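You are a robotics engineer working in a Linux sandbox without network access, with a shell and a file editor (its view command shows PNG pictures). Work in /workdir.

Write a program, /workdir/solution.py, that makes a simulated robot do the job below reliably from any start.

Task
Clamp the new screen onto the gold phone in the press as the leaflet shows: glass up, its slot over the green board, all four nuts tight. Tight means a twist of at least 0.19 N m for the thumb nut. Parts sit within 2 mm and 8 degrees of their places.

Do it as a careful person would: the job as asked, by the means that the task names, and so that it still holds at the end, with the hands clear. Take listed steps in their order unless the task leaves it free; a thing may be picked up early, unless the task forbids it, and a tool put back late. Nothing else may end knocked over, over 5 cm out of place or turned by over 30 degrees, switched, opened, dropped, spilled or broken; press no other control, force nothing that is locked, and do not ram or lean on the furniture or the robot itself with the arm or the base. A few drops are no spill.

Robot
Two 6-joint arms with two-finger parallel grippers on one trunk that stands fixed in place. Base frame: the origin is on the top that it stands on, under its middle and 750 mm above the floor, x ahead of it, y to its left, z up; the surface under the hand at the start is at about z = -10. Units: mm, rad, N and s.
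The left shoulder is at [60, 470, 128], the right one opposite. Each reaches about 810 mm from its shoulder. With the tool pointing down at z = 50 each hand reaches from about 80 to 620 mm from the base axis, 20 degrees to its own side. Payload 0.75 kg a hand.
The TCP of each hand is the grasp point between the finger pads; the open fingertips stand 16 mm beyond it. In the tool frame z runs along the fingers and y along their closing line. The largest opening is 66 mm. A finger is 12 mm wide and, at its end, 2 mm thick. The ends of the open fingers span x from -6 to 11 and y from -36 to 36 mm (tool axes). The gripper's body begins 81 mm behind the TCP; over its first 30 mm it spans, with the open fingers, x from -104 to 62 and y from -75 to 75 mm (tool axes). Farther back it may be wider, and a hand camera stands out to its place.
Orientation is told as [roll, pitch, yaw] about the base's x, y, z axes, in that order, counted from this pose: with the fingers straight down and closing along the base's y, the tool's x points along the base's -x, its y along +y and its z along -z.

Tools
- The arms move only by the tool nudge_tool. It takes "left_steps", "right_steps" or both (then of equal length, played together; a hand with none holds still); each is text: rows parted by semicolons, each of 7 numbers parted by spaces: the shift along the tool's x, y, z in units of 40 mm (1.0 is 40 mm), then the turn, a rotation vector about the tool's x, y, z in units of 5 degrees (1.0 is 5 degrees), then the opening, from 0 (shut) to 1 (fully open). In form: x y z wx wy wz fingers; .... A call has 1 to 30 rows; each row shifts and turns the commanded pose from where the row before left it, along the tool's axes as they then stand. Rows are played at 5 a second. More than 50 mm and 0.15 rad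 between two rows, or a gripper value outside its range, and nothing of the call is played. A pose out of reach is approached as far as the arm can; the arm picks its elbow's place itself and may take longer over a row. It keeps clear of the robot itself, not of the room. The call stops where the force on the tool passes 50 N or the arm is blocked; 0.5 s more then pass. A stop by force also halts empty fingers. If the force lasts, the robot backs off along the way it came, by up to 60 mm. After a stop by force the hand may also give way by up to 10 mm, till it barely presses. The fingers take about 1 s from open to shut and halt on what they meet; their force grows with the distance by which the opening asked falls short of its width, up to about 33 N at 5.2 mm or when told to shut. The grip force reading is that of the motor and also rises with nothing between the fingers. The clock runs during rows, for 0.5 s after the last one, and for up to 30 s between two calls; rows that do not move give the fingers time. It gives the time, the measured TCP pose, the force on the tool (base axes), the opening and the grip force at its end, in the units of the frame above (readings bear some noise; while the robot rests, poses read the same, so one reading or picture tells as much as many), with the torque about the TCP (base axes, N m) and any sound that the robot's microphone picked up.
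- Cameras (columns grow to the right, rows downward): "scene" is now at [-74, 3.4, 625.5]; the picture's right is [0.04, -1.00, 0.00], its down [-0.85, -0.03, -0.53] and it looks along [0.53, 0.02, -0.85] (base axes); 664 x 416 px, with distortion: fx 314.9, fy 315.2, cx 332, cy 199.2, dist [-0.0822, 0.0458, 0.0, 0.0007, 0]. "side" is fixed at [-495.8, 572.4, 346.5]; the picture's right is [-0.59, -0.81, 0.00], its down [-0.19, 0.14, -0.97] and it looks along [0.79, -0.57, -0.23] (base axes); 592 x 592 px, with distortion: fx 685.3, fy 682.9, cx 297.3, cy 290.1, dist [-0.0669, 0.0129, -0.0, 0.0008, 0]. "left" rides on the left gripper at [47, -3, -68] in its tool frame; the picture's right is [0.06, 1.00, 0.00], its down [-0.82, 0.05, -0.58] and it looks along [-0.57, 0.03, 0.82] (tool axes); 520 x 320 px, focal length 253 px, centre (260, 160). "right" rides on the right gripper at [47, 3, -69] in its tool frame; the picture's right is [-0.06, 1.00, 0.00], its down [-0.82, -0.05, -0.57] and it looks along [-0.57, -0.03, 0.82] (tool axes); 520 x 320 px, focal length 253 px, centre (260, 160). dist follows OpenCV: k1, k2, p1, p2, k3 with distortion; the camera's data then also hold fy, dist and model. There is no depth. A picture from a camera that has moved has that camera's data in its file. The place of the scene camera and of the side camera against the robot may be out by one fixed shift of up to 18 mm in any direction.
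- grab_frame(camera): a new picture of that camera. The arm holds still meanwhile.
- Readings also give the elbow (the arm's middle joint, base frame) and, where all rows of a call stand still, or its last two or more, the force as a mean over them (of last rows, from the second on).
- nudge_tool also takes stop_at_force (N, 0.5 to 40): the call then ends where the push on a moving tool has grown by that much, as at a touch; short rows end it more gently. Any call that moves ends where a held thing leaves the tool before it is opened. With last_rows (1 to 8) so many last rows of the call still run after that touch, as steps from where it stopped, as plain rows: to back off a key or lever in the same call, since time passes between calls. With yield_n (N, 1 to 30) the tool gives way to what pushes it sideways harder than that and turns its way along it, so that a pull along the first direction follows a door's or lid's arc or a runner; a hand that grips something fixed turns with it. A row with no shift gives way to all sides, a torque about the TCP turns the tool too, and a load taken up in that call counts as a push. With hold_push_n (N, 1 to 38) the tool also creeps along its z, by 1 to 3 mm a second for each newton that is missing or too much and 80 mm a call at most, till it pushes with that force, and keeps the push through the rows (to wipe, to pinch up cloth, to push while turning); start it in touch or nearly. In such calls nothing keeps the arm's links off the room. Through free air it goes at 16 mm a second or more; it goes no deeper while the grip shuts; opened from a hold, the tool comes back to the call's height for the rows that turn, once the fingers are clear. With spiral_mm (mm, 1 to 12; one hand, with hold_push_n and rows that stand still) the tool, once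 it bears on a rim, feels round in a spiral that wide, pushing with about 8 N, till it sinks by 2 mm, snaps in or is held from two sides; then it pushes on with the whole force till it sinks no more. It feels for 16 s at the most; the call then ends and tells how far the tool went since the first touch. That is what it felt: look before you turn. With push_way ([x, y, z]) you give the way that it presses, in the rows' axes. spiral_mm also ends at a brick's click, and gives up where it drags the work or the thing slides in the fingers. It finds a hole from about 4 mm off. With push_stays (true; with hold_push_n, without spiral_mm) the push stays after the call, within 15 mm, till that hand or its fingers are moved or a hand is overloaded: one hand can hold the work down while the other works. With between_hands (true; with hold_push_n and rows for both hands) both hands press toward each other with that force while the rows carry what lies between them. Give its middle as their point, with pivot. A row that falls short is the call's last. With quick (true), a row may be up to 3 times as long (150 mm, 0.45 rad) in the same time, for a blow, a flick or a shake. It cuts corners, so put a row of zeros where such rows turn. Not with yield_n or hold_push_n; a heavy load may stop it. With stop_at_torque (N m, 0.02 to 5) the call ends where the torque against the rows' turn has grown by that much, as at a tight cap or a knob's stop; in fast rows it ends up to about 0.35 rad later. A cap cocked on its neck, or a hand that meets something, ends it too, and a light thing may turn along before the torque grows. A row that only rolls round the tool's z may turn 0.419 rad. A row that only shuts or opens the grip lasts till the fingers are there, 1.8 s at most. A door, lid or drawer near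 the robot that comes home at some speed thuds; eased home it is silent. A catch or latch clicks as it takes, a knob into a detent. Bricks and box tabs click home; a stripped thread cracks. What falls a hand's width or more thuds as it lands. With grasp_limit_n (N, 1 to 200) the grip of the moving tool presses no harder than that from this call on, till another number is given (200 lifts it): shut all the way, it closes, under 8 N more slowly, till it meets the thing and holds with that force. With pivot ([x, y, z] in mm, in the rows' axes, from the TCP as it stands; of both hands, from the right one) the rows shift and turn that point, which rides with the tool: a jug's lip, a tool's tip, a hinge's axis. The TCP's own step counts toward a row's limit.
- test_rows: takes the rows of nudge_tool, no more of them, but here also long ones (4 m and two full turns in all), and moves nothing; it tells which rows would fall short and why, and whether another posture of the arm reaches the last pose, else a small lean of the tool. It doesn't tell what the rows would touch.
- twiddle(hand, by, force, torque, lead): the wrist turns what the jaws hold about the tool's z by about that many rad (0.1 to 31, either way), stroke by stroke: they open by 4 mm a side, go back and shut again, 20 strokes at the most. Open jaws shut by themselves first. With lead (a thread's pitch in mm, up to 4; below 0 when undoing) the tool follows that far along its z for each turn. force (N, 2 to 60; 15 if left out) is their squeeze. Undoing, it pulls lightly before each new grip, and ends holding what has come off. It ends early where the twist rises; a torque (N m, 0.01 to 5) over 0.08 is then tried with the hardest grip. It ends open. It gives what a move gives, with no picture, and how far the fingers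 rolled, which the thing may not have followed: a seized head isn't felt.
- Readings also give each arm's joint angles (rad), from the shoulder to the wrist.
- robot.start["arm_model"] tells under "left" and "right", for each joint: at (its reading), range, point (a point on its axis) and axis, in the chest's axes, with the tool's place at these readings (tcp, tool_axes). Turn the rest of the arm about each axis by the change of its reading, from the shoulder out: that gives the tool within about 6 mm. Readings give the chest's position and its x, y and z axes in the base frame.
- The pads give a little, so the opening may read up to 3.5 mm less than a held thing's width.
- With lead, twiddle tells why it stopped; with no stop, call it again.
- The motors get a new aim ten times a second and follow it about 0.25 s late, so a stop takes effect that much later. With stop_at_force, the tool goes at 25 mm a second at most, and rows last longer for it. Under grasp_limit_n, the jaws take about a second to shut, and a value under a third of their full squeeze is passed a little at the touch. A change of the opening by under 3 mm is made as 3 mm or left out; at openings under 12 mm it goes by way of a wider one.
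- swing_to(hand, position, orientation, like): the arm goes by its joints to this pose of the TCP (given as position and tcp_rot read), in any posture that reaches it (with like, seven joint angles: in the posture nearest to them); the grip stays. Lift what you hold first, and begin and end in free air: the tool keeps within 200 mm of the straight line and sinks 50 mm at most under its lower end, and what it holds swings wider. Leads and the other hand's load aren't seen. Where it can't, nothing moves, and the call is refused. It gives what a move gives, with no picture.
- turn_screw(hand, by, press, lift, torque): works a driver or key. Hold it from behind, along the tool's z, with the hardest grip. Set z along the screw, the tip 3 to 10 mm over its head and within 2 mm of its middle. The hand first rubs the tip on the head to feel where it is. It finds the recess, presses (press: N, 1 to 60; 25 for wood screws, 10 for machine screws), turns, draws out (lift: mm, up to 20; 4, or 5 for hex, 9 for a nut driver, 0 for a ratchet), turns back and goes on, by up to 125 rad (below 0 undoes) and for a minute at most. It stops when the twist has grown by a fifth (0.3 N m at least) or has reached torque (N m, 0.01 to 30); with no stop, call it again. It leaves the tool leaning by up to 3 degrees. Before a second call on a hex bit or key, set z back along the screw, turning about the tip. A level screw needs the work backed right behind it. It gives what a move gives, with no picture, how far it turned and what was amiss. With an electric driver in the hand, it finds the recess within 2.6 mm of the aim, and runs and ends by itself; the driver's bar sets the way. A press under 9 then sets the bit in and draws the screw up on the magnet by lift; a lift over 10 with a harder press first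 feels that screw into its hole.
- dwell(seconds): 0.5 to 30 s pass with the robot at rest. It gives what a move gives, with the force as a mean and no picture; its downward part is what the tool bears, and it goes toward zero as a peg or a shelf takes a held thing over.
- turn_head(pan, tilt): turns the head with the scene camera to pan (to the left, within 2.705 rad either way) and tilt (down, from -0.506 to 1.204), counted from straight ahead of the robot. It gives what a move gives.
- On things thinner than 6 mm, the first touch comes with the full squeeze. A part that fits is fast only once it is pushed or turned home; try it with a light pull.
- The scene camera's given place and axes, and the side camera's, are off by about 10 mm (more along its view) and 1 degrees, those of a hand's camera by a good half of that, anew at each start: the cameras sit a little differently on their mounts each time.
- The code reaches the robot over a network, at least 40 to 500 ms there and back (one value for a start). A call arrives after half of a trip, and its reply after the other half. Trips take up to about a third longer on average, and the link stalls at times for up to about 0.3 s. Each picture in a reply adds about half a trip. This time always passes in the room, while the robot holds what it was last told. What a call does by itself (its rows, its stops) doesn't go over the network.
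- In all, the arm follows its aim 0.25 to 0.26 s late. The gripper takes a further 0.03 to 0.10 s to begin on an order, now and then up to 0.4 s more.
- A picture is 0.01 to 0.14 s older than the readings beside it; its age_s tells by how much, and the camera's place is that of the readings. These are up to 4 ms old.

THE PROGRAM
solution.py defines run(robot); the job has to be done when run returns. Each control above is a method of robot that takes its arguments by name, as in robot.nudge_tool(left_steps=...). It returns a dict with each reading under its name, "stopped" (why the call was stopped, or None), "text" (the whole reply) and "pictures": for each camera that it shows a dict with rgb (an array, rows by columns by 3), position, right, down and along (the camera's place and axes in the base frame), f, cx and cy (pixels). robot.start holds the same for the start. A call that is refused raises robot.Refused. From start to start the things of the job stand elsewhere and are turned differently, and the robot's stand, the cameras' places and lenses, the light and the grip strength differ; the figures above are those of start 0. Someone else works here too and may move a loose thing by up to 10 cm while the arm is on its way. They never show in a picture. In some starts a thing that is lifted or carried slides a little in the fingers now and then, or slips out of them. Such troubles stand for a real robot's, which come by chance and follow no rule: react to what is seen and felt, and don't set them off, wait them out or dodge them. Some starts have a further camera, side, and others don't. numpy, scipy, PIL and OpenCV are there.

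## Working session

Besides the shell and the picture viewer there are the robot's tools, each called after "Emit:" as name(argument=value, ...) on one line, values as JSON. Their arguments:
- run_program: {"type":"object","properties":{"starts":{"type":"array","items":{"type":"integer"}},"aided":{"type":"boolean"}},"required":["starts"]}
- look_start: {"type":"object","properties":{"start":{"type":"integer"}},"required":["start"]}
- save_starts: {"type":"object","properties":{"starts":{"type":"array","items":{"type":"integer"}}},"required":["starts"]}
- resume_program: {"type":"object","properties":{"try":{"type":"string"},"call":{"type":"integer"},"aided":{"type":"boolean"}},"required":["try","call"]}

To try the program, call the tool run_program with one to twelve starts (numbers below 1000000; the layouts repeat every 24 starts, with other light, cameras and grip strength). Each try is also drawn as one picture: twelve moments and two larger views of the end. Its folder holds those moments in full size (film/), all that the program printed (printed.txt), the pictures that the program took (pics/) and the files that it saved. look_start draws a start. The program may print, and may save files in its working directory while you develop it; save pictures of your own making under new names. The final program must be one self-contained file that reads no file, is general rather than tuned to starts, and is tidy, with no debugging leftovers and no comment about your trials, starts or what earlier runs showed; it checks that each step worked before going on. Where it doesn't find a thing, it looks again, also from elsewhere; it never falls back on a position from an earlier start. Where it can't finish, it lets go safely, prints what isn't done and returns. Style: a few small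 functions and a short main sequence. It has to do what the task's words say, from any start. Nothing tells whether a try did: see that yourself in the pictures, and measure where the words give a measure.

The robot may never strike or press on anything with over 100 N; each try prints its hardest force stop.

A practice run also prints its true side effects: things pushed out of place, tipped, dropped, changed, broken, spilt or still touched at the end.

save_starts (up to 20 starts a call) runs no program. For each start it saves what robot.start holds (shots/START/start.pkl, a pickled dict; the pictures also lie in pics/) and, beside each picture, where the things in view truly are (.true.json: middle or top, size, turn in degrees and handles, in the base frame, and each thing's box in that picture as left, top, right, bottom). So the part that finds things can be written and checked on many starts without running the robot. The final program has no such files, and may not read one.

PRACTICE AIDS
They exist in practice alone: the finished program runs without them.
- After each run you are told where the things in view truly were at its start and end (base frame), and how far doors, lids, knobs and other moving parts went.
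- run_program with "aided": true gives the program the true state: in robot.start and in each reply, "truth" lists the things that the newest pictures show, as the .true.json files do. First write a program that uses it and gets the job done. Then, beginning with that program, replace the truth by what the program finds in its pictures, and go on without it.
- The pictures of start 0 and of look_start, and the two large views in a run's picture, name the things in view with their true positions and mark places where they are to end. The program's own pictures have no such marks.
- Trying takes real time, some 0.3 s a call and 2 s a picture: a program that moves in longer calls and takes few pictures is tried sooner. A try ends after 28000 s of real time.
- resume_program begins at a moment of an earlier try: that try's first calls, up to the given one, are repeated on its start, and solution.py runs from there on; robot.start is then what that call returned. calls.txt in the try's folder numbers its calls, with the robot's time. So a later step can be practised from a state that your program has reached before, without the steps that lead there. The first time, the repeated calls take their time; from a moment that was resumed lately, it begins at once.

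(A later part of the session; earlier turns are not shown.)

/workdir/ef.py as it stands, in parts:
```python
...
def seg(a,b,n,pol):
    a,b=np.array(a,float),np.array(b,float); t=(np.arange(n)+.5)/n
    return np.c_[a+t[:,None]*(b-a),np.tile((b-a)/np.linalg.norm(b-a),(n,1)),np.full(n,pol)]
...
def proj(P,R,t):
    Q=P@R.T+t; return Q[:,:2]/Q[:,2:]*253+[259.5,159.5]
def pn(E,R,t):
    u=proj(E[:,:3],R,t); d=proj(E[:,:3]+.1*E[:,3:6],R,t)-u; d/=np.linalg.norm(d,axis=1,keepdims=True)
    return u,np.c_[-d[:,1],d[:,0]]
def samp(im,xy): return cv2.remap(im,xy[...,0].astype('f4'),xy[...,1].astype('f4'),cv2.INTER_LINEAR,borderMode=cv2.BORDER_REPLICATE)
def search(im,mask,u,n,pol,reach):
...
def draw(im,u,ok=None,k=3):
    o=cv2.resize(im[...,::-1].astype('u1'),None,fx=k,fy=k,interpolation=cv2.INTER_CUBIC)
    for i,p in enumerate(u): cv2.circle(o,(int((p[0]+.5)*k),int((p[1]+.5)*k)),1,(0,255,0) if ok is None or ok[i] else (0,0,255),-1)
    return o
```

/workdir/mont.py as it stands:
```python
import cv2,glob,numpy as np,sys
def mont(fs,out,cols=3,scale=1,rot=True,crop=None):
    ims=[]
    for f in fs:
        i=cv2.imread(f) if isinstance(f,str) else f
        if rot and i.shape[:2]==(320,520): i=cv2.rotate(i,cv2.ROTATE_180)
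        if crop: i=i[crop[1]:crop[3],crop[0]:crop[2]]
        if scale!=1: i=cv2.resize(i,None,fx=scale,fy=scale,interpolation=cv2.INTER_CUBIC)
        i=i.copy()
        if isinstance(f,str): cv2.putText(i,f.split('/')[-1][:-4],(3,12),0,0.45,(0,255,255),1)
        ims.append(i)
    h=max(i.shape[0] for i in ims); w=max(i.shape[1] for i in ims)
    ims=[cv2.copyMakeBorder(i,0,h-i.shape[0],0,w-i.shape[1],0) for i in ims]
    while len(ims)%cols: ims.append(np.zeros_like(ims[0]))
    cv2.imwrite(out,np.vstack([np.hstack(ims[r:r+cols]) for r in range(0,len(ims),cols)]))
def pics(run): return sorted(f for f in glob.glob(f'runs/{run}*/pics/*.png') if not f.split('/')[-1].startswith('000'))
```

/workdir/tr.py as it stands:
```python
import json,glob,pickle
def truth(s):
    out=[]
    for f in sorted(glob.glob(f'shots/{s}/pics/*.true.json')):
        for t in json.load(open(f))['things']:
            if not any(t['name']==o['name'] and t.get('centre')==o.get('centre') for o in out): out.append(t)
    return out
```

```bash
cd /workdir; python3 -c "
import pickle,collections
for st in (0,8,12,16):
    L=pickle.load(open(f'runs/006_start{st}/log.pkl','rb'))['log']
    c=collections.Counter(); ex={}
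    for l in L:
        T=l['truth']; T=T if isinstance(T,list) else T['things']
        for t in T: c[t['name']]+=1; ex[t['name']]=t
    print(c,max(len(l['truth']) for l in L))
print([v for k,v in ex.items() if k not in ('brass peg','press base','gold phone','new screen','blue rubber pad','pressure plate','red clamp bar','yellow washer')])
"
```

```text
Counter({'brass peg': 360, 'yellow washer': 180, 'red clamp bar': 120, 'press base': 60, 'gold phone': 60, 'new screen': 60, 'blue rubber pad': 60, 'pressure plate': 60}) 16
Counter({'brass peg': 360, 'yellow washer': 180, 'red clamp bar': 120, 'press base': 60, 'gold phone': 60, 'new screen': 60, 'blue rubber pad': 60, 'pressure plate': 60}) 16
Counter({'brass peg': 360, 'yellow washer': 180, 'red clamp bar': 120, 'press base': 60, 'gold phone': 60, 'new screen': 60, 'blue rubber pad': 60, 'pressure plate': 60}) 16
Counter({'brass peg': 360, 'yellow washer': 180, 'red clamp bar': 120, 'press base': 60, 'gold phone': 60, 'new screen': 60, 'blue rubber pad': 60, 'pressure plate': 60}) 16
[]
```

```bash
cd /workdir; cat > solution.py <<'E'
import numpy as np, cv2, time, pickle
from scipy.spatial.transform import Rotation as Rot
R0=np.diag([-1.,1,-1])
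def rot(rpy): return Rot.from_euler('xyz',rpy).as_matrix()@R0
def rows_to(p0,Ra,p1,Rb,g):
    rv=Rot.from_matrix(Ra.T@Rb).as_rotvec()
    n=int(max(1,np.ceil(np.linalg.norm(p1-p0)/35),np.ceil(np.linalg.norm(rv)/0.12)))
    out=[];R=Ra
    for i in range(n):
        d=R.T@(p1-p0)/n/40
        out.append(' '.join('%.5f'%v for v in [*d,*(np.degrees(rv)/n/5),g]))
        R=R@Rot.from_rotvec(rv/n).as_matrix()
    return '; '.join(out)
def run(robot):
    r=robot.start
    log=[]
    cmd={h:(np.array(r[h+'_position']),rot(r[h+'_tcp_rot'])) for h in('left','right')}
    def snap(h,tag):
        q=robot.grab_frame(camera=h)
        log.append(dict(hand=h,tag=tag,cmd=cmd.get(h),r={k:v for k,v in r.items() if k not in('text','truth','pictures')},pic=q['pictures'][h]))
    def go(h,p,rpy,g=1,tag=None):
        nonlocal r
        p=np.array(p,float)
        r=robot.nudge_tool(**{h+'_steps':rows_to(*cmd[h],p,rot(rpy),g)+('; 0 0 0 0 0 0 %g'%g)*2})
        cmd[h]=(p,rot(rpy))
        if np.linalg.norm(p-r[h+'_position'])>15: cmd[h]=(np.array(r[h+'_position']),rot(r[h+'_tcp_rot']))
        if tag: snap(h,tag)
    T=r['truth']
    b=[t for t in T if t['name']=='press base'][0]
    z0=b['foot_top_z'][0]
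    go('left',[330,330,150],[0,0,0])
    go('right',[330,-330,150],[0,0,0])
    for h in('left','right'):
        for g in(.75,.5,.25,0,1): go(h,cmd[h][0],[0,0,0],g,'fingers')
    if z0==-10:
        go('right',[350,-60,140],[0,-0.9,1.57])
        for yaw in (0,.785,1.57,2.4):
            for g in (1,.2):
                go('left',[350,90,150],[0,0,yaw],g); snap('right','other')
        go('left',[330,330,150],[0,0,0])
        go('right',[330,-330,150],[0,0,0])
    for h,sg in(('right',-1),('left',1)):
        for t in T:
            c=np.array(t['centre']); d=np.hypot(c[0]-60,c[1]-470*sg)
            if d>560 or (c[1]*sg<-20 and t is not b) or c[0]<120 and abs(c[1])<130: continue
            yaw=np.radians((t['yaw']+(90 if 'bar' in t['name'] else 0)+90)%180-90) if t['size'][0]+t['size'][1]>100 else 0
            go(h,[c[0],c[1],z0+150],[0,0,yaw],tag=t['name'])
            go(h,[c[0]-20*np.cos(yaw),c[1]-20*np.sin(yaw),z0+110],[0,0,yaw],tag=t['name'])
            if t is not b and np.hypot(*(c-b['centre'])[:2])>120: go(h,[c[0],c[1],z0+68],[0,0,yaw],tag=t['name'])
            go(h,[c[0],c[1],z0+150],[0,0,yaw])
        go(h,[300,350*sg,200],[0,0,0])
    pickle.dump(dict(log=log,model=robot.start['arm_model'],truth=T),open('log.pkl','wb'))
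E
```

```text
(no output)
```

Emit:
run_program(starts=[0,12], aided=true)

```text
start 0: the program ran to its end; ended at 219 s after 158 calls; force stops 0; side effects: none; picture: runs/007_start0/film.png
truly, at the start (base frame, mm): press base middle [305.0, 21.0, 25.0], turned -90.0 degrees; brass peg middle [257.0, 131.0, 8.0], turned 27.0 degrees; brass peg middle [331.0, 270.0, -4.0], turned -50.0 degrees; brass peg middle [314.0, 326.0, 8.0], turned 31.0 degrees; brass peg middle [50.0, 199.0, 8.0], turned -168.0 degrees; brass peg middle [516.0, 330.0, 8.0], turned -102.0 degrees; brass peg middle [292.0, -109.0, 8.0], turned 102.0 degrees; gold phone middle [178.0, -165.0, -6.0], turned 21.0 degrees; new screen middle [290.0, -234.0, 3.0], turned 5.0 degrees; blue rubber pad middle [241.0, -406.0, -7.0], turned -68.0 degrees; pressure plate middle [370.0, -291.0, -5.0], turned 6.0 degrees; red clamp bar middle [511.0, -216.0, -5.0], turned 19.0 degrees; red clamp bar middle [392.0, -159.0, -5.0], turned 0.0 degrees; yellow washer middle [310.0, 242.0, -7.0], turned -84.0 degrees; yellow washer middle [412.0, 119.0, -7.0], turned -171.0 degrees; yellow washer middle [161.0, 73.0, -7.0], turned -8.0 degrees
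truly, at the end (base frame, mm): press base middle [305.0, 21.0, 25.0], turned -90.0 degrees; brass peg middle [257.0, 131.0, 8.0], turned 27.0 degrees; brass peg middle [331.0, 270.0, -4.0], turned -50.0 degrees; brass peg middle [314.0, 326.0, 8.0], turned 31.0 degrees; brass peg middle [50.0, 199.0, 8.0], turned -168.0 degrees; brass peg middle [516.0, 330.0, 8.0], turned -102.0 degrees; brass peg middle [292.0, -109.0, 8.0], turned 102.0 degrees; gold phone middle [178.0, -165.0, -6.0], turned 21.0 degrees; new screen middle [290.0, -234.0, 3.0], turned 5.0 degrees; blue rubber pad middle [241.0, -406.0, -7.0], turned -68.0 degrees; pressure plate middle [370.0, -291.0, -5.0], turned 6.0 degrees; red clamp bar middle [511.0, -216.0, -5.0], turned 19.0 degrees; red clamp bar middle [392.0, -159.0, -5.0], turned 0.0 degrees; yellow washer middle [310.0, 242.0, -7.0], turned -84.0 degrees; yellow washer middle [412.0, 119.0, -7.0], turned -171.0 degrees; yellow washer middle [161.0, 73.0, -7.0], turned -8.0 degrees

start 12: the program ran to its end; ended at 187 s after 128 calls; force stops 0; side effects: none; picture: runs/007_start12/film.png
truly, at the start (base frame, mm): press base middle [254.0, -18.0, 31.0], turned -90.0 degrees; brass peg middle [302.0, 374.0, 12.0], turned -161.0 degrees; brass peg middle [323.0, 211.0, 12.0], turned -137.0 degrees; brass peg middle [112.0, 212.0, 12.0], turned 175.0 degrees; brass peg middle [269.0, 341.0, 12.0], turned 164.0 degrees; brass peg middle [312.0, 93.0, 12.0], turned 161.0 degrees; brass peg middle [144.0, 16.0, 12.0], turned 93.0 degrees; gold phone middle [65.0, -163.0, -3.0], turned -126.0 degrees; new screen middle [236.0, -192.0, 5.0], turned -9.0 degrees; blue rubber pad middle [326.0, -425.0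, -4.0], turned 86.0 degrees; pressure plate middle [516.0, -262.0, -2.0], turned -56.0 degrees; red clamp bar middle [413.0, -24.0, -2.0], turned -106.0 degrees; red clamp bar middle [380.0, -216.0, -2.0], turned 6.0 degrees; yellow washer middle [386.0, 153.0, -4.0], turned -165.0 degrees; yellow washer middle [93.0, -35.0, -4.0], turned -74.0 degrees; yellow washer middle [331.0, 137.0, -4.0], turned -38.0 degrees
truly, at the end (base frame, mm): press base middle [254.0, -18.0, 31.0], turned -90.0 degrees; brass peg middle [302.0, 374.0, 12.0], turned -161.0 degrees; brass peg middle [323.0, 211.0, 12.0], turned -137.0 degrees; brass peg middle [112.0, 212.0, 12.0], turned 175.0 degrees; brass peg middle [269.0, 341.0, 12.0], turned 164.0 degrees; brass peg middle [312.0, 93.0, 12.0], turned 161.0 degrees; brass peg middle [144.0, 16.0, 12.0], turned 93.0 degrees; gold phone middle [65.0, -163.0, -3.0], turned -126.0 degrees; new screen middle [236.0, -192.0, 5.0], turned -9.0 degrees; blue rubber pad middle [326.0, -425.0, -4.0], turned 86.0 degrees; pressure plate middle [516.0, -262.0, -2.0], turned -56.0 degrees; red clamp bar middle [413.0, -24.0, -2.0], turned -106.0 degrees; red clamp bar middle [380.0, -216.0, -2.0], turned 6.0 degrees; yellow washer middle [386.0, 153.0, -4.0], turned -165.0 degrees; yellow washer middle [93.0, -35.0, -4.0], turned -74.0 degrees; yellow washer middle [331.0, 137.0, -4.0], turned -38.0 degrees
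```

```bash
cd /workdir; python3 -c "
import pickle
from mont import *
L=pickle.load(open('runs/007_start0/log.pkl','rb'))['log']
ims=[l['pic']['rgb'][...,::-1].copy() for l in L if l['tag']=='other']
mont(ims[:8],'v/a.png',3,1)
ims=[((l['pic']['rgb'][...,::-1]/255)**.6*255).astype('u1') for l in L if l['tag']=='fingers' and l['hand']=='right']
mont([ims[i] for i in (4,1,2,3)],'v/b.png',2,1.5,rot=False)
"
```

```text
(no output)
```

View /workdir/v/a.png

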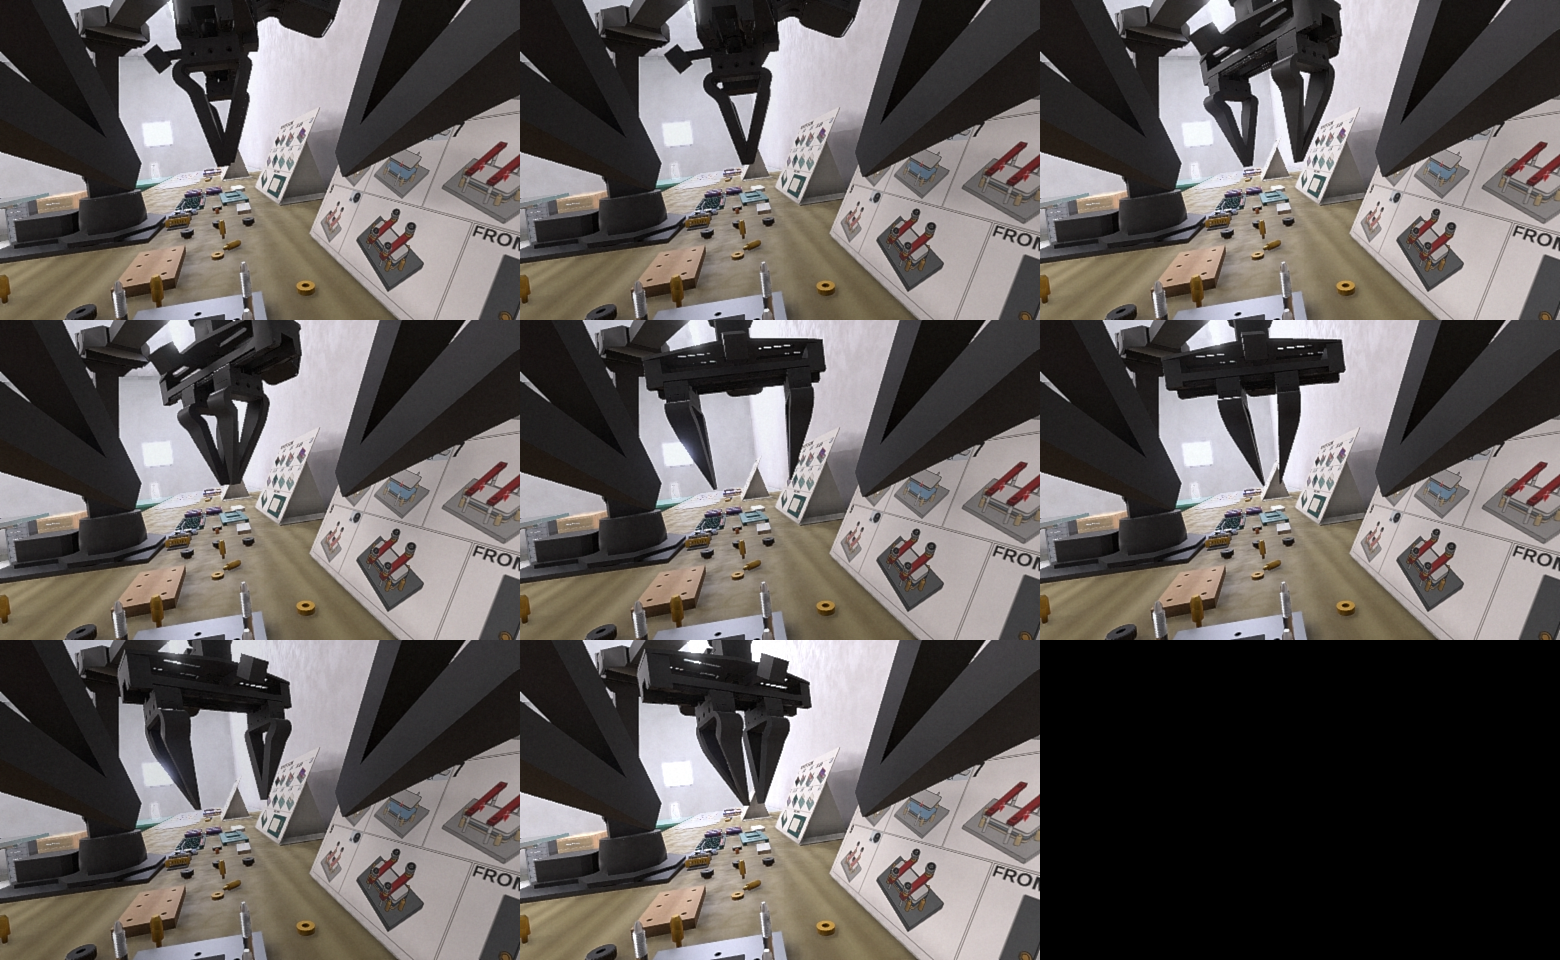

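View /workdir/v/b.png

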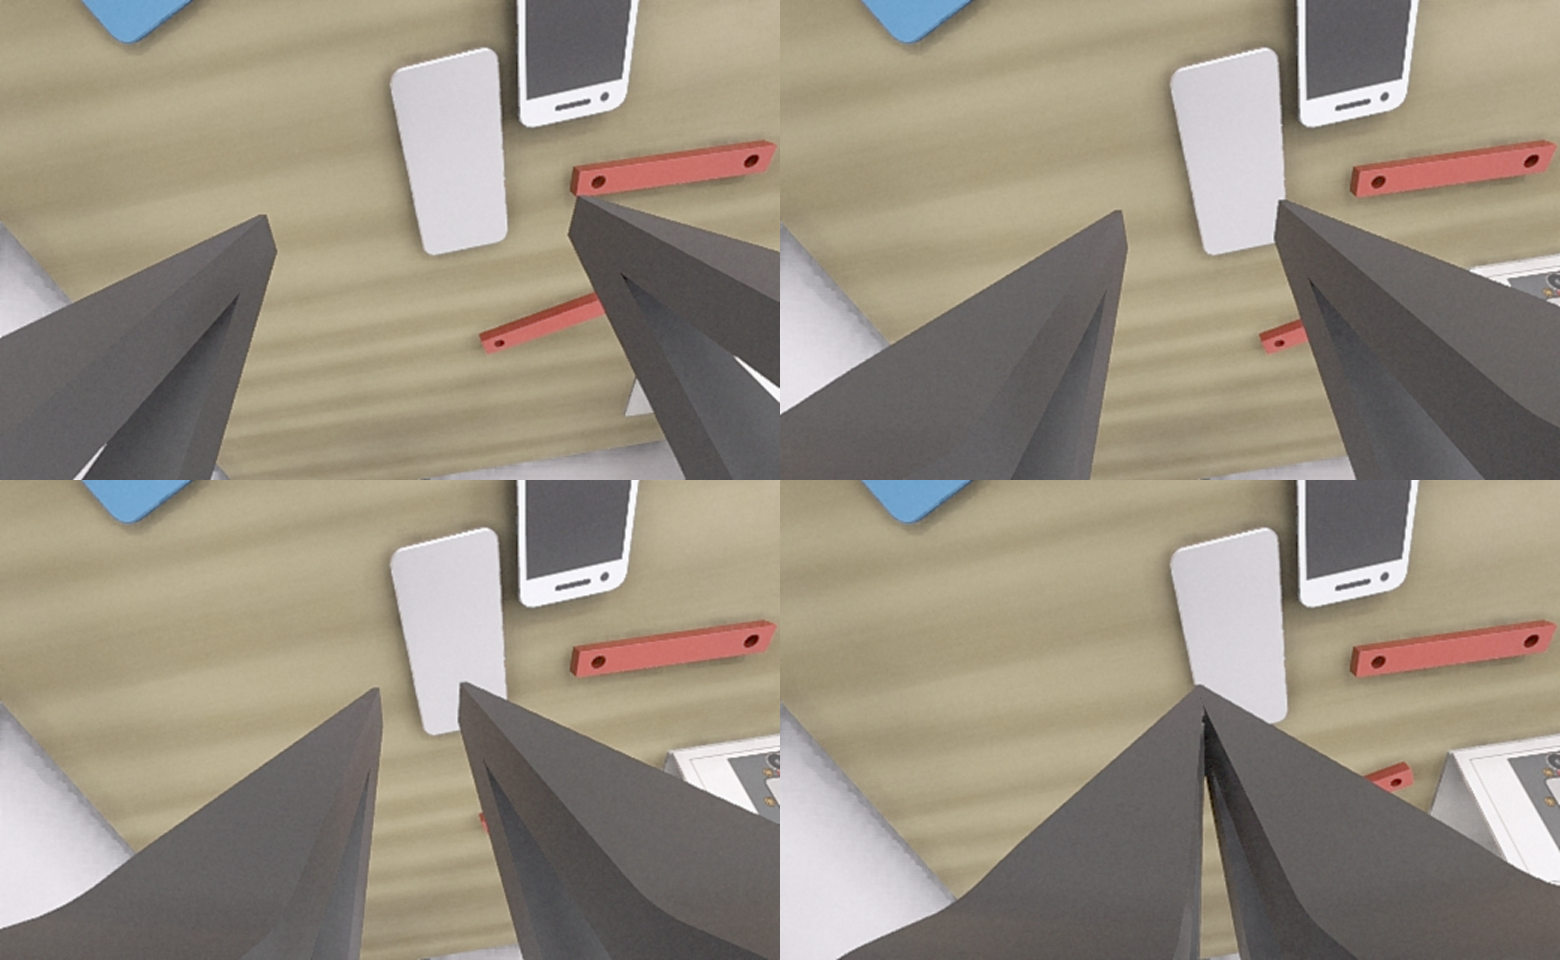

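```bash
cd /workdir; cat > fing.py <<'E'
from ef import *
from scipy.optimize import least_squares
from mont import mont
np.set_printoptions(suppress=True,precision=2,linewidth=160)
R0=np.diag([-1.,1,-1])
def rot(rpy): return Rot.from_euler('xyz',rpy).as_matrix()@R0
F0=np.array([6,-6,16,0,1.8,-.33,.05,.36,.3,16])
def fing(w,g=F0):
    E=[]
    for s in(1,-1):
        ni=np.array([g[0],s*(w/2+g[3]),g[2]]); fi=np.array([g[1],s*(w/2+g[3]),g[9]]); no=ni+[0,s*g[4],0]
        fu=fi+36*np.array([g[5],s*g[6],-1]); nu=no+36*np.array([g[7],s*g[8],-1])
        for a,b,n in((nu,no,24),(no,ni,2),(ni,fi,10),(fi,fu,24)):
            e=seg(a,b,n,1) if s<0 else seg(b,a,n,1)
            e[:,6]=-1; E.append(e)
    return np.vstack(E)
def nominal(r,h,p):
    R=rot(r[h+'_tcp_rot']); C=Rot.from_matrix(np.array([p['right'],p['down'],p['along']])@R).as_matrix()
    return C,R.T@(p['position']-np.array(r[h+'_position']))
def coarse(im,C,c,w):
    E=fing(w); g=np.log(im.mean(2)+10); best=(-9,None)
    for dx in range(-18,19,2):
      for dy in range(-18,19,2):
        for dz in range(-18,19,3):
            t=-C@(c+[dx,dy,dz]); u,n=pn(E,C,t)
            s=np.clip(samp(g,(u-3*n)[:,None])-samp(g,(u+3*n)[:,None]),-.5,.5).mean()
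            if s>best[0]: best=(s,c+[dx,dy,dz])
    return best[1]
mask=np.ones((320,520),'f4'); mask[:2]=mask[-2:]=0; mask[:,:2]=mask[:,-2:]=0
if __name__=='__main__':
    groups=[]
    for st in(0,12):
        L=pickle.load(open(f'runs/007_start{st}/log.pkl','rb'))['log']
        for h in('right','left'):
            ls=[l for l in L if l['tag']=='fingers' and l['hand']==h][::-1]
            print([l['r'][h+'_width'] for l in ls])
            groups.append(dict(n=(st,h,'m'),v=[(l['pic']['rgb'],l['r'][h+'_width']) for l in ls if l['r'][h+'_width']>20],nom=nominal(ls[0]['r'],h,ls[0]['pic'])))
    for st in range(1,24):
        if st==12: continue
        d=pickle.load(open(f'shots/{st}/start.pkl','rb'))
        for h in('right','left'): groups.append(dict(n=(st,h),v=[(d['pictures'][h]['rgb'],d[h+'_width'])],nom=nominal(d,h,d['pictures'][h]),f=d['pictures'][h]['f'],sh=d['pictures'][h]['rgb'].shape))
    print(set((g.get('f'),g.get('sh')) for g in groups))
    print(np.array([np.r_[g['nom'][1],g['nom'][0][2]] for g in groups[:10]]))
    for g in groups:
        g['v']=[(cv2.GaussianBlur(i.astype('f4'),(0,0),.7),w) for i,w in g['v']]
        g['x']=np.r_[0,0,0,coarse(g['v'][0][0],*g['nom'],g['v'][0][1])-g['nom'][1]]
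    pickle.dump(groups,open('fing.pkl','wb'))
E
time python3 fing.py
```

```text
[65.7, 0.0, 17.2, 33.0, 50.2]
[65.7, 0.0, 17.2, 33.0, 50.2]
[65.6, 0.0, 17.0, 33.0, 50.0]
[66.0, 0.0, 17.0, 33.0, 50.0]
{(None, None), (253.0, (320, 520, 3))}
[[ 46.1    2.9  -67.63  -0.57  -0.03   0.82]
 [ 46.19  -3.   -68.61  -0.57   0.03   0.82]
 [ 45.8    2.9  -67.34  -0.57  -0.04   0.82]
 [ 46.37  -3.2  -68.6   -0.57   0.04   0.82]
 [ 46.13   2.94 -67.69  -0.57  -0.04   0.82]
 [ 46.29  -3.06 -68.56  -0.58   0.03   0.82]
 [ 46.32   2.84 -67.52  -0.58  -0.03   0.82]
 [ 45.96  -3.22 -68.58  -0.57   0.03   0.82]
 [ 46.17   2.55 -67.43  -0.57  -0.03   0.82]
 [ 45.27  -3.23 -67.13  -0.57   0.04   0.82]]
real	0m13.423s
user	0m13.244s
sys	0m0.340s
```

```bash
cd /workdir; cat > ba4.py <<'E'
from ef import *
from scipy.optimize import least_squares
np.set_printoptions(suppress=True,precision=2,linewidth=160)
O=pickle.load(open('ba3.pkl','rb'))
R0=np.diag([-1.,1,-1])
def rot(rpy): return Rot.from_euler('xyz',rpy).as_matrix()@R0
def fk(m,q,frames=False):
    p=np.array(m['tcp']);R=np.array(m['tool_axes']).T
    R=Rot.from_matrix(R).as_matrix()
    for j in range(6,-1,-1):
        if j==2: continue
        a=np.array(m['axis'][j]); Q=Rot.from_rotvec(a/np.linalg.norm(a)*(q[j]-m['at'][j])).as_matrix(); c=np.array(m['point'][j]); p=c+Q@(p-c); R=Q@R
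    return p+[0,0,128],R
def ik(m,p,R,q):
    s=least_squares(lambda x:np.r_[fk(m,x)[0]-p,100*Rot.from_matrix(fk(m,x)[1]@R.T).as_rotvec(),x[2]],q); return s.x
if __name__=='__main__':
 for st,D in O.items():
  for h in('right','left'):
    L=[l for l in D['log'] if l['hand']==h and l['good']]; m=D['model'][h]
    A=[]
    for l in L:
        r=l['r'];R=rot(r[h+'_tcp_rot']); A.append(np.r_[R.T@(l['pic']['position']-r[h+'_position']),Rot.from_matrix(R.T@l['C'].T).as_rotvec()])
    A=np.array(A); print(st,h,A.mean(0),A.std(0)*[1,1,1,1e3,1e3,1e3])
    cp=A.mean(0)[:3]; cR=Rot.from_rotvec(A.mean(0)[3:]).as_matrix()
    for l in L:
        R=Rot.from_matrix(l['C'].T).as_matrix()@cR.T; l['qcam']=ik(m,l['pic']['position']-R@cp,R,l['q']); l['qj']=np.array(l['r'][h+'_joint angles'])
    for key in('q','qj','qcam'):
      def res(x,prior=True):
        out=[]
        for l in L:
            p,R=fk(m,l[key]+np.insert(x[:6],2,0))
            pos=p+R@(cp+x[6:9]); C=R@Rot.from_rotvec(x[9:12]).as_matrix()@cR
            dr=Rot.from_matrix(l['Ct'].T@C.T).as_rotvec()
            c=np.array(D['base']['centre'],float)-[0,0,20]
            out+=[C@l['Ct']@(c-l['pos'])+pos-c-x[12:15],np.degrees(dr)*3]
        return np.concatenate(out+([x[:6]/.05,x[6:9]/5,x[9:12]/.01,x[12:15]/.5] if prior else []))
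      s=least_squares(res,np.zeros(15)); r=res(s.x,False).reshape(-1,6)
      print('  ',key,'dq',np.degrees(s.x[:6]),'cam',cp+s.x[6:9],np.degrees(s.x[9:12]),'res',r.std(0)/[1,1,1,3,3,3])
  if st==8: break
E
time python3 ba4.py
```

```text
0 right [ 46.09   2.8  -67.5   -0.47  -0.5    1.57] [0.17 0.23 0.31 1.14 0.9  0.92]
   q dq [-1.19 -0.6   0.44  3.14  0.17  1.34] cam [ 48.03  -4.07 -54.22] [-0.16  0.47  0.13] res [0.19 0.3  0.27 0.06 0.09 0.1 ]
   qj dq [-1.2  -0.62  0.58  3.15  0.04  1.32] cam [ 48.04  -4.18 -54.69] [-0.15  0.47  0.13] res [0.36 0.35 0.4  0.06 0.09 0.09]
   qcam dq [-1.19 -0.62  0.57  3.15  0.03  1.34] cam [ 47.94  -4.09 -54.72] [-0.14  0.47  0.13] res [0.19 0.25 0.13 0.04 0.06 0.08]
0 left [ 46.2   -3.07 -68.62  -0.49  -0.46   1.46] [0.17 0.19 0.21 1.12 0.76 0.75]
   q dq [ 0.48  0.01  0.15 -0.39 -0.6  -1.95] cam [ 51.53  -4.21 -70.06] [ 0.33 -0.01  0.09] res [0.17 0.27 0.23 0.09 0.1  0.07]
   qj dq [ 0.47 -0.01  0.18 -0.39 -0.62 -1.97] cam [ 51.57  -4.21 -70.06] [0.33 0.01 0.09] res [0.35 0.39 0.4  0.1  0.11 0.08]
   qcam dq [ 0.48 -0.01  0.2  -0.41 -0.66 -1.94] cam [ 51.54  -4.25 -70.2 ] [0.32 0.01 0.09] res [0.16 0.12 0.18 0.08 0.09 0.06]
8 right [ 46.11   2.74 -67.57  -0.47  -0.5    1.57] [0.18 0.23 0.21 0.79 0.78 0.61]
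   q dq [ 0.95  1.13 -1.29 -4.41  1.86 -0.72] cam [ 47.67   5.25 -73.29] [-0.23  0.16 -0.05] res [0.29 0.33 0.34 0.09 0.09 0.05]
   qj dq [ 0.98  1.1  -1.26 -4.43  1.86 -0.7 ] cam [ 47.63   5.26 -73.34] [-0.24  0.19 -0.05] res [0.38 0.45 0.55 0.1  0.09 0.05]
   qcam dq [ 0.95  1.14 -1.28 -4.41  1.84 -0.73] cam [ 47.7    5.24 -73.44] [-0.23  0.17 -0.05] res [0.2  0.33 0.34 0.07 0.08 0.04]
8 left [ 46.23  -3.08 -68.64  -0.49  -0.46   1.46] [0.19 0.15 0.29 0.74 0.68 0.67]
   q dq [-1.4   0.07 -0.08  2.28  1.1  -1.26] cam [ 38.82  -3.25 -68.08] [-0.27  0.27  0.06] res [0.24 0.24 0.32 0.09 0.12 0.07]
   qj dq [-1.42  0.05 -0.16  2.3   1.22 -1.26] cam [ 38.87  -3.34 -67.48] [-0.28  0.25  0.06] res [0.33 0.36 0.4  0.1  0.11 0.08]
   qcam dq [-1.4   0.08 -0.11  2.29  1.13 -1.26] cam [ 38.85  -3.28 -68.06] [-0.27  0.26  0.06] res [0.26 0.22 0.24 0.07 0.11 0.06]
real	0m9.217s
user	0m9.202s
sys	0m0.191s
```

```bash
cd /workdir; cat > fing2.py <<'E'
from fing import *
groups=pickle.load(open('fing.pkl','rb'))
NOM={'right':(Rot.from_rotvec([-0.47,-0.5,1.57]),[46.1,2.78,-67.53]),'left':(None,[46.2,-3.08,-68.62])}
g=F0.copy()
def pose(G,x):
    C=G['nom'][0]@Rot.from_rotvec(x[:3]).as_matrix().T; return C,-C@(NOM[G['n'][1]][1]+x[3:])
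for reach in (10,8,6,4,3,2,2):
    N=len(groups); Js=[];rs=[]
    for i,G in enumerate(groups):
        G['ok']=0
        for im,w in G['v']:
            E=fing(w,g); C,t=pose(G,G['x']); u,n=pn(E,C,t); d,ok=search(im,mask,u,n,E[:,6],reach); v=u+d[:,None]*n
            f=lambda y:((proj(fing(w,g+y[6:])[:,:3],*pose(G,G['x']+y[:6]))-v)*n).sum(1)
            r=f(np.zeros(16)); J=np.array([(f(np.eye(16)[j]*1e-4)-r)/1e-4 for j in range(16)]).T
            wt=ok/np.sqrt(1+(r/(reach*.2))**2)/.5; G['ok']+=(ok&(abs(r)<.6)).mean()/len(G['v'])
            A=np.zeros((len(r),6*N+10)); A[:,6*i:6*i+6]=J[:,:6]; A[:,-10:]=J[:,6:]; Js.append(A*wt[:,None]); rs.append(r*wt)
        A=np.zeros((6,6*N+10)); s=1/np.array([.005]*3+[5]*3); A[:,6*i:6*i+6]=np.diag(s); Js.append(A); rs.append(G['x']*s)
        he={(0,'right','m'):[47.94,-4.09],(0,'left','m'):[51.54,-4.25],(12,'right','m'):[39.7,2.8],(12,'left','m'):[38.6,2.95]}.get(G['n'])
        if he:
            A=np.zeros((2,6*N+10)); A[:,6*i+3:6*i+5]=np.eye(2)*5; Js.append(A); rs.append((G['x'][3:5]+NOM[G['n'][1]][1][:2]-he)*5)
    A=np.zeros((10,6*N+10)); s=1/np.array([3,3,.01,3,2,1,1,1,1,.01]); A[:,-10:]=np.diag(s); Js.append(A); rs.append((g-F0)*s)
    x=-np.linalg.lstsq(np.vstack(Js),np.concatenate(rs),rcond=None)[0]
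    g=g+x[-10:]
    for i,G in enumerate(groups): G['x']=G['x']+x[6*i:6*i+6]
    print(reach,g.round(3).tolist(),np.mean([G['ok'] for G in groups]))
for G in groups[:4]+[G for G in groups if G['n'][0] in(8,16)]: print(G['n'],np.degrees(G['x'][:3]),G['x'][3:]+NOM[G['n'][1]][1],G['ok'])
X=np.array([G['x'] for G in groups]); print(X.mean(0),np.degrees(X.std(0)[:3]),X.std(0)[3:],np.abs(X).max(0)); print(np.array([G['ok'] for G in groups]))
for h in('right','left'): print(h,Rot.from_matrix([G['nom'][0].T for G in groups if G['n'][1]==h]).mean().as_rotvec().round(4).tolist())
ims=[]
for G,k in((groups[0],0),(groups[0],1),(groups[1],0),(groups[3],2)):
    im,w=G['v'][k]; ims.append(draw((im/255)**.6*255,proj(fing(w,g)[:,:3],*pose(G,G['x'])),k=2)[200:])
mont(ims,'v/a.png',2,rot=False)
E
time python3 fing2.py
```

```text
10 [9.788, -2.192, 16.025, 0.74, 2.404, -0.304, 0.066, 0.335, 0.098, 15.975] 0.11984953703703703
8 [9.394, -2.046, 16.022, 0.658, 2.431, -0.296, 0.066, 0.323, 0.087, 15.978] 0.29780092592592594
6 [9.198, -1.606, 16.012, 0.551, 2.11, -0.295, 0.068, 0.303, 0.14, 15.988] 0.6029513888888889
4 [9.116, -1.227, 16.004, 0.39, 1.938, -0.302, 0.072, 0.283, 0.196, 15.997] 0.6939236111111112
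3 [8.907, -1.18, 16.001, 0.198, 1.808, -0.32, 0.081, 0.254, 0.282, 16.0] 0.7843171296296297
2 [8.716, -1.27, 16.0, 0.045, 1.74, -0.337, 0.089, 0.232, 0.349, 16.001] 0.8581018518518518
2 [8.546, -1.413, 15.999, -0.029, 1.696, -0.348, 0.094, 0.216, 0.396, 16.001] 0.8841435185185186
(0, 'right', 'm') [-0.14  0.6   0.41] [ 48.25  -3.65 -54.48] 0.9055555555555554
(0, 'left', 'm') [0.21 0.08 0.14] [ 51.63  -4.11 -71.41] 0.9694444444444443
(12, 'right', 'm') [-0.1  -0.22  0.06] [ 38.6    2.88 -68.26] 0.3277777777777778
(12, 'left', 'm') [-0.36 -0.13  0.18] [ 39.06   2.83 -64.87] 0.9277777777777778
(8, 'right') [-0.12  0.01  0.3 ] [ 47.74   5.43 -71.66] 0.9833333333333333
(8, 'left') [-0.41 -0.11  0.58] [ 39.28  -3.48 -64.33] 0.9833333333333333
(16, 'right') [ 0.81  0.53 -1.16] [ 52.52  -6.81 -81.33] 0.45
(16, 'left') [-0.   -0.19 -0.36] [ 45.87  -9.3  -66.85] 0.9916666666666667
[ 0.   -0.    0.    2.67 -0.36 -3.64] [0.3  0.29 0.44] [4.62 4.06 6.8 ] [ 0.02  0.01  0.03 11.42  9.59 24.66]
[0.91 0.97 0.33 0.93 1.   0.97 0.97 0.99 1.   0.97 0.42 1.   0.98 1.   0.93 0.33 0.94 0.95 0.98 0.98 1.   0.98 0.95 1.   0.95 0.95 0.88 1.   0.97 0.99 0.38
 0.31 0.45 0.99 0.98 0.99 0.98 0.38 0.98 0.97 0.99 0.96 0.97 0.98 0.96 0.93 0.99 0.99]
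right [-0.4689, -0.4979, 1.5741]
left [-0.4901, -0.4617, 1.4593]
real	0m2.763s
user	0m3.834s
sys	0m0.199s
```

View /workdir/v/a.png

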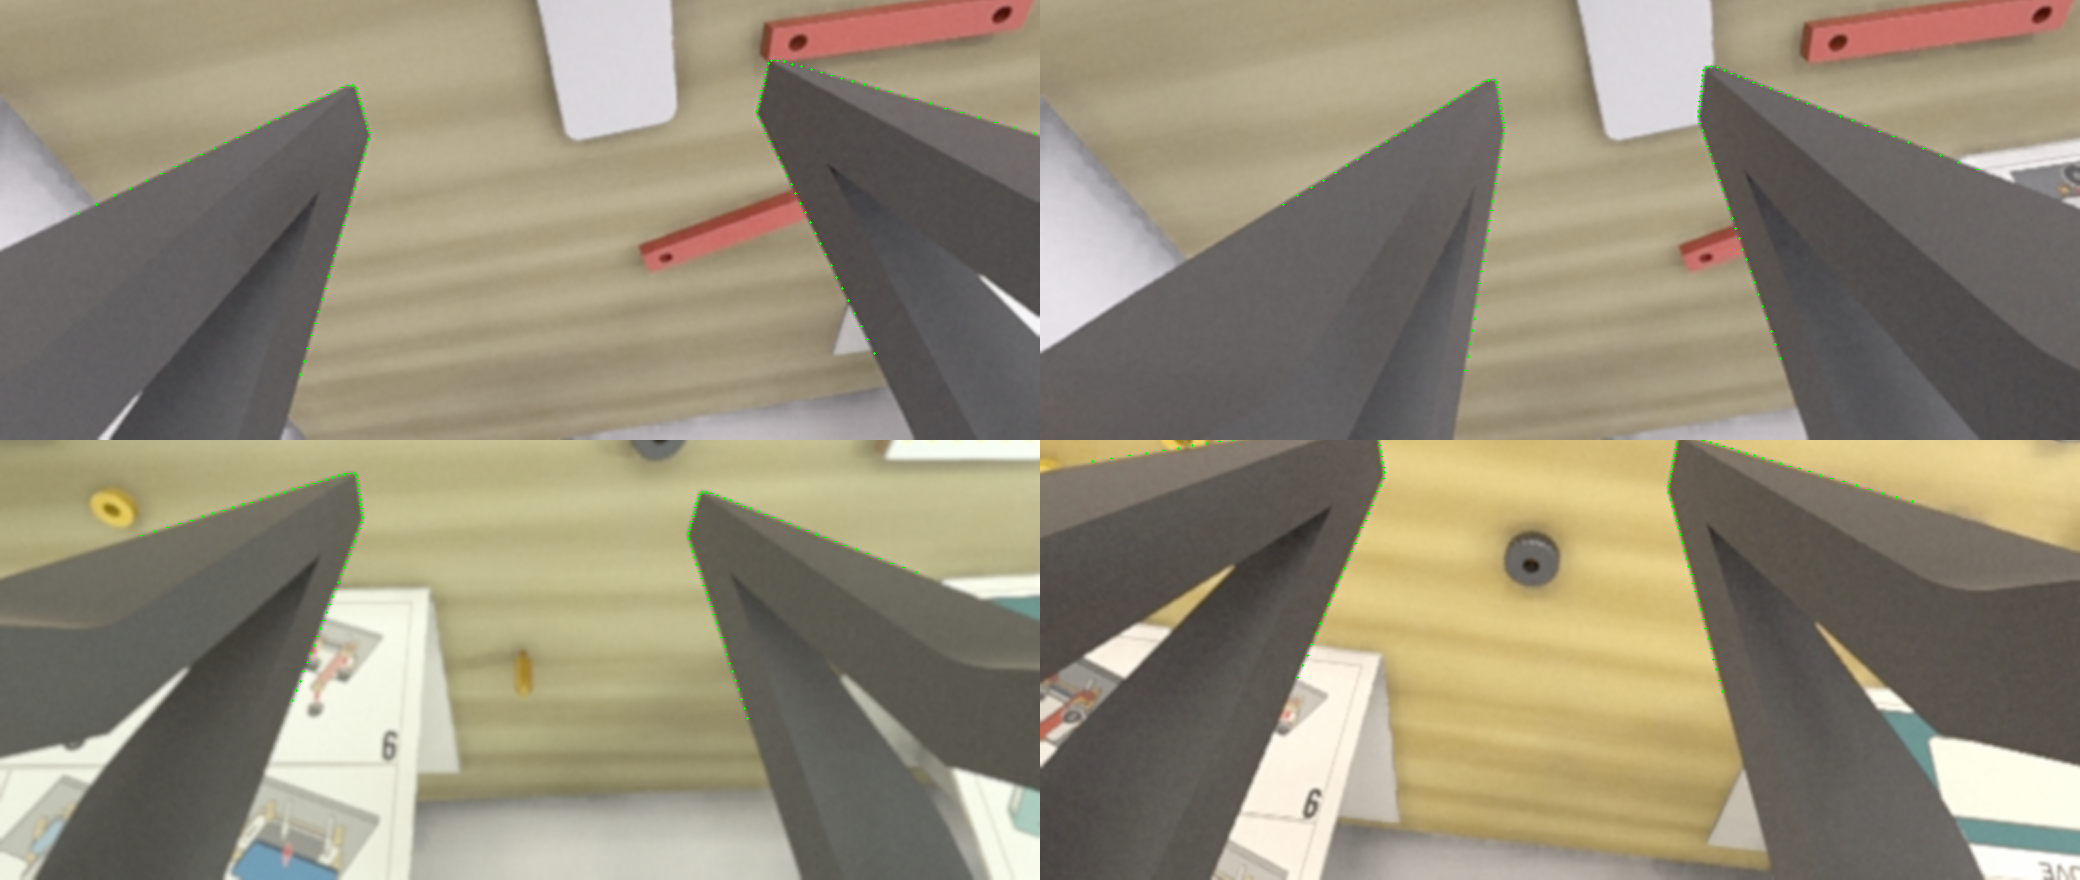

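```bash
cd /workdir; sed -i 's/^F0=.*/F0=np.array([8.5,-1.5,16,0,1.7,-.35,.09,.21,.40,16])/' fing.py; python3 fing.py >/dev/null; sed -i 's/for reach in (10,8,6,4,3,2,2):/for reach in (8,6,4,4,3,3,3,3)+(2,)*25:/; s/s=1\/np.array(\[3,3,.01,3,2,1,1,1,1,.01\])/s=1\/np.array([3,3,.01,3,2,1,1,1,1,3])/; s/    print(reach,g/    if np.random.rand()<.2: print(reach,g/; s/^for G in groups\[:4\]+/print(g.round(3).tolist())\nfor G in groups[:4]+/' fing2.py; python3 fing2.py; sed -i 's/  if st==8: break//; s/for key in(.q.,.qj.,.qcam.)/for key in("qcam",)/' ba4.py; python3 ba4.py | grep qcam
```

```text
3 [8.238, -1.718, 16.0, -0.049, 1.67, -0.362, 0.101, 0.202, 0.437, 16.057] 0.9568865740740741
3 [8.242, -1.714, 16.0, -0.05, 1.672, -0.362, 0.101, 0.202, 0.437, 16.048] 0.9616898148148149
2 [8.251, -1.7, 16.0, -0.053, 1.677, -0.362, 0.101, 0.202, 0.436, 16.058] 0.9730902777777777
2 [8.25, -1.701, 16.0, -0.052, 1.674, -0.362, 0.101, 0.202, 0.436, 16.058] 0.9714699074074075
2 [8.255, -1.693, 16.0, -0.055, 1.676, -0.362, 0.101, 0.202, 0.436, 16.055] 0.9712962962962962
2 [8.247, -1.705, 16.0, -0.05, 1.676, -0.362, 0.101, 0.202, 0.436, 16.054] 0.9712384259259258
[8.254, -1.695, 16.0, -0.055, 1.677, -0.362, 0.101, 0.202, 0.436, 16.056]
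(0, 'right', 'm') [-0.14  0.43  0.42] [ 48.1   -3.64 -54.24] 0.9749999999999999
(0, 'left', 'm') [ 0.21 -0.04  0.16] [ 51.46  -4.08 -71.23] 0.9944444444444445
(12, 'right', 'm') [-0.15 -0.54  0.46] [ 39.46   3.22 -62.45] 0.9138888888888888
(12, 'left', 'm') [-0.37 -0.08  0.19] [ 38.64   2.84 -64.85] 0.9833333333333334
(8, 'right') [-0.09  0.13  0.28] [ 47.24   5.44 -71.67] 0.9916666666666667
(8, 'left') [-0.43  0.07  0.6 ] [ 38.69  -3.48 -64.43] 0.975
(16, 'right') [0.25 0.18 0.24] [ 46.84  -0.83 -65.1 ] 0.9416666666666667
(16, 'left') [-0.07 -0.1  -0.35] [ 45.42  -9.39 -66.85] 0.9916666666666667
[-0.   -0.    0.    1.75  0.06 -1.56] [0.24 0.29 0.32] [4.3 3.6 5.8] [ 0.01  0.01  0.01  9.15  7.8  16.43]
[0.97 0.99 0.91 0.98 0.99 0.97 1.   0.99 0.99 0.96 1.   1.   0.99 1.   0.94 0.93 0.94 0.95 0.99 0.97 1.   0.98 0.97 0.99 0.95 0.96 0.95 1.   0.98 0.99 1.
 0.9  0.94 0.99 0.99 0.99 1.   0.86 0.96 0.98 0.99 0.95 0.95 0.97 0.97 0.93 0.97 0.99]
right [-0.4689, -0.4979, 1.5741]
left [-0.4901, -0.4617, 1.4593]
   qcam dq [-1.19 -0.62  0.57  3.15  0.03  1.34] cam [ 47.94  -4.09 -54.72] [-0.14  0.47  0.13] res [0.19 0.25 0.13 0.04 0.06 0.08]
   qcam dq [ 0.48 -0.01  0.2  -0.41 -0.66 -1.94] cam [ 51.54  -4.25 -70.2 ] [0.32 0.01 0.09] res [0.16 0.12 0.18 0.08 0.09 0.06]
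   qcam dq [ 0.95  1.14 -1.28 -4.41  1.84 -0.73] cam [ 47.7    5.24 -73.44] [-0.23  0.17 -0.05] res [0.2  0.33 0.34 0.07 0.08 0.04]
   qcam dq [-1.4   0.08 -0.11  2.29  1.13 -1.26] cam [ 38.85  -3.28 -68.06] [-0.27  0.26  0.06] res [0.26 0.22 0.24 0.07 0.11 0.06]
   qcam dq [-1.16 -0.52  0.68  2.86  0.23 -0.7 ] cam [ 39.56   2.5  -63.46] [-0.05 -0.34 -0.03] res [0.18 0.22 0.21 0.05 0.06 0.04]
   qcam dq [-1.42 -0.66  0.9   3.6   0.53 -0.26] cam [ 38.79   3.04 -64.04] [-0.26  0.02 -0.05] res [0.17 0.2  0.27 0.06 0.07 0.05]
   qcam dq [-0.66  0.08 -0.49  1.83  1.18 -1.29] cam [ 47.15  -1.2  -65.21] [ 0.07  0.12 -0.01] res [0.1  0.15 0.15 0.04 0.05 0.02]
   qcam dq [-1.44 -0.85  0.79  3.86  0.14  0.05] cam [ 45.55  -8.63 -65.67] [ 0.04 -0.12  0.06] res [0.17 0.23 0.25 0.11 0.11 0.05]
```

```bash
cd /workdir
cat > cal1.py <<'E'
from ba4 import *
NOM={'right':(Rot.from_rotvec([-0.4689,-0.4979,1.5741]).as_matrix(),np.array([46.1,2.78,-67.53])),'left':(Rot.from_rotvec([-0.4901,-0.4617,1.4593]).as_matrix(),np.array([46.2,-3.08,-68.62]))}
def qcam(m,l):
    h=l['hand'];cR,cp=NOM[h];p=l['pic']; C=np.array([p['right'],p['down'],p['along']])
    R=Rot.from_matrix(C.T).as_matrix()@cR.T; return ik(m,p['position']-R@cp,R,np.array(l['r'][h+'_joint angles']))
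def cam(m,h,q,x):
    cR,cp=NOM[h]; p,R=fk(m,q+np.insert(x[:6],2,0)); return p+R@(cp+x[6:9]),R@Rot.from_rotvec(x[9:12]).as_matrix()@cR
if __name__=='__main__':
  W={}
  for st in(0,12):
    D=O[st]; W[st]=pickle.load(open(f'runs/007_start{st}/log.pkl','rb'))
    for h in('right','left'):
        L=[l for l in D['log'] if l['hand']==h and l['good']]; m=D['model'][h]
        for l in L: l['qcam']=qcam(m,l)
        def res(x):
            out=[]
            for l in L:
                pos,C=cam(m,h,l['qcam'],x); c=np.array(D['base']['centre'],float)-[0,0,20]
                out+=[C@l['Ct']@(c-l['pos'])+pos-c-x[12:15],np.degrees(Rot.from_matrix(l['Ct'].T@C.T).as_rotvec())*3]
            return np.concatenate(out+[x[:6]/.05,x[6:9]/5,x[9:12]/.01,x[12:15]/.5])
        x=least_squares(res,np.zeros(15)).x
        for l in W[st]['log']:
            if l['hand']==h: l['qcam']=qcam(m,l); l['pos'],l['C']=cam(m,h,l['qcam'],x); l['x']=x
  pickle.dump(W,open('cal1.pkl','wb'))
E
python3 cal1.py; cat > top.py <<'E'
from ef import *
from mont import mont
W=pickle.load(open('cal1.pkl','rb'))
ims=[]
for st in (0,12):
  D=W[st]; sc=D['truth'][0]['size'][0]/180
  for name in('gold phone','new screen','blue rubber pad','pressure plate','red clamp bar'):
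    t=[t for t in D['truth'] if t['name']==name][0]
    l=[l for l in D['log'] if l['tag']==name][1]
    X,Y=np.meshgrid(np.arange(-40,40,.25),np.arange(-75,75,.25)); 
    R=Rot.from_euler('z',t['yaw']+90*('bar' in name),degrees=True).as_matrix()
    P=np.stack([-Y,-X,0*X],-1)*sc@R.T+[*t['centre'][:2],t['foot_top_z'][1]]
    u=proj(P.reshape(-1,3),l['C'].T,-l['C'].T@l['pos']).reshape(*X.shape,2)
    im=cv2.remap(l['pic']['rgb'][...,::-1],u[...,0].astype('f4'),u[...,1].astype('f4'),cv2.INTER_CUBIC)
    for k in range(-70,80,10): im[int((k+75)*4),:6]=255;
    for k in range(-30,40,10): im[:6,int((k+40)*4)]=255
    im[300,150:170]=im[290:310,160]=(0,255,255)
    ims.append(im)
mont(ims,'v/a.png',5)
E
python3 top.py
```

```text
(no output)
```

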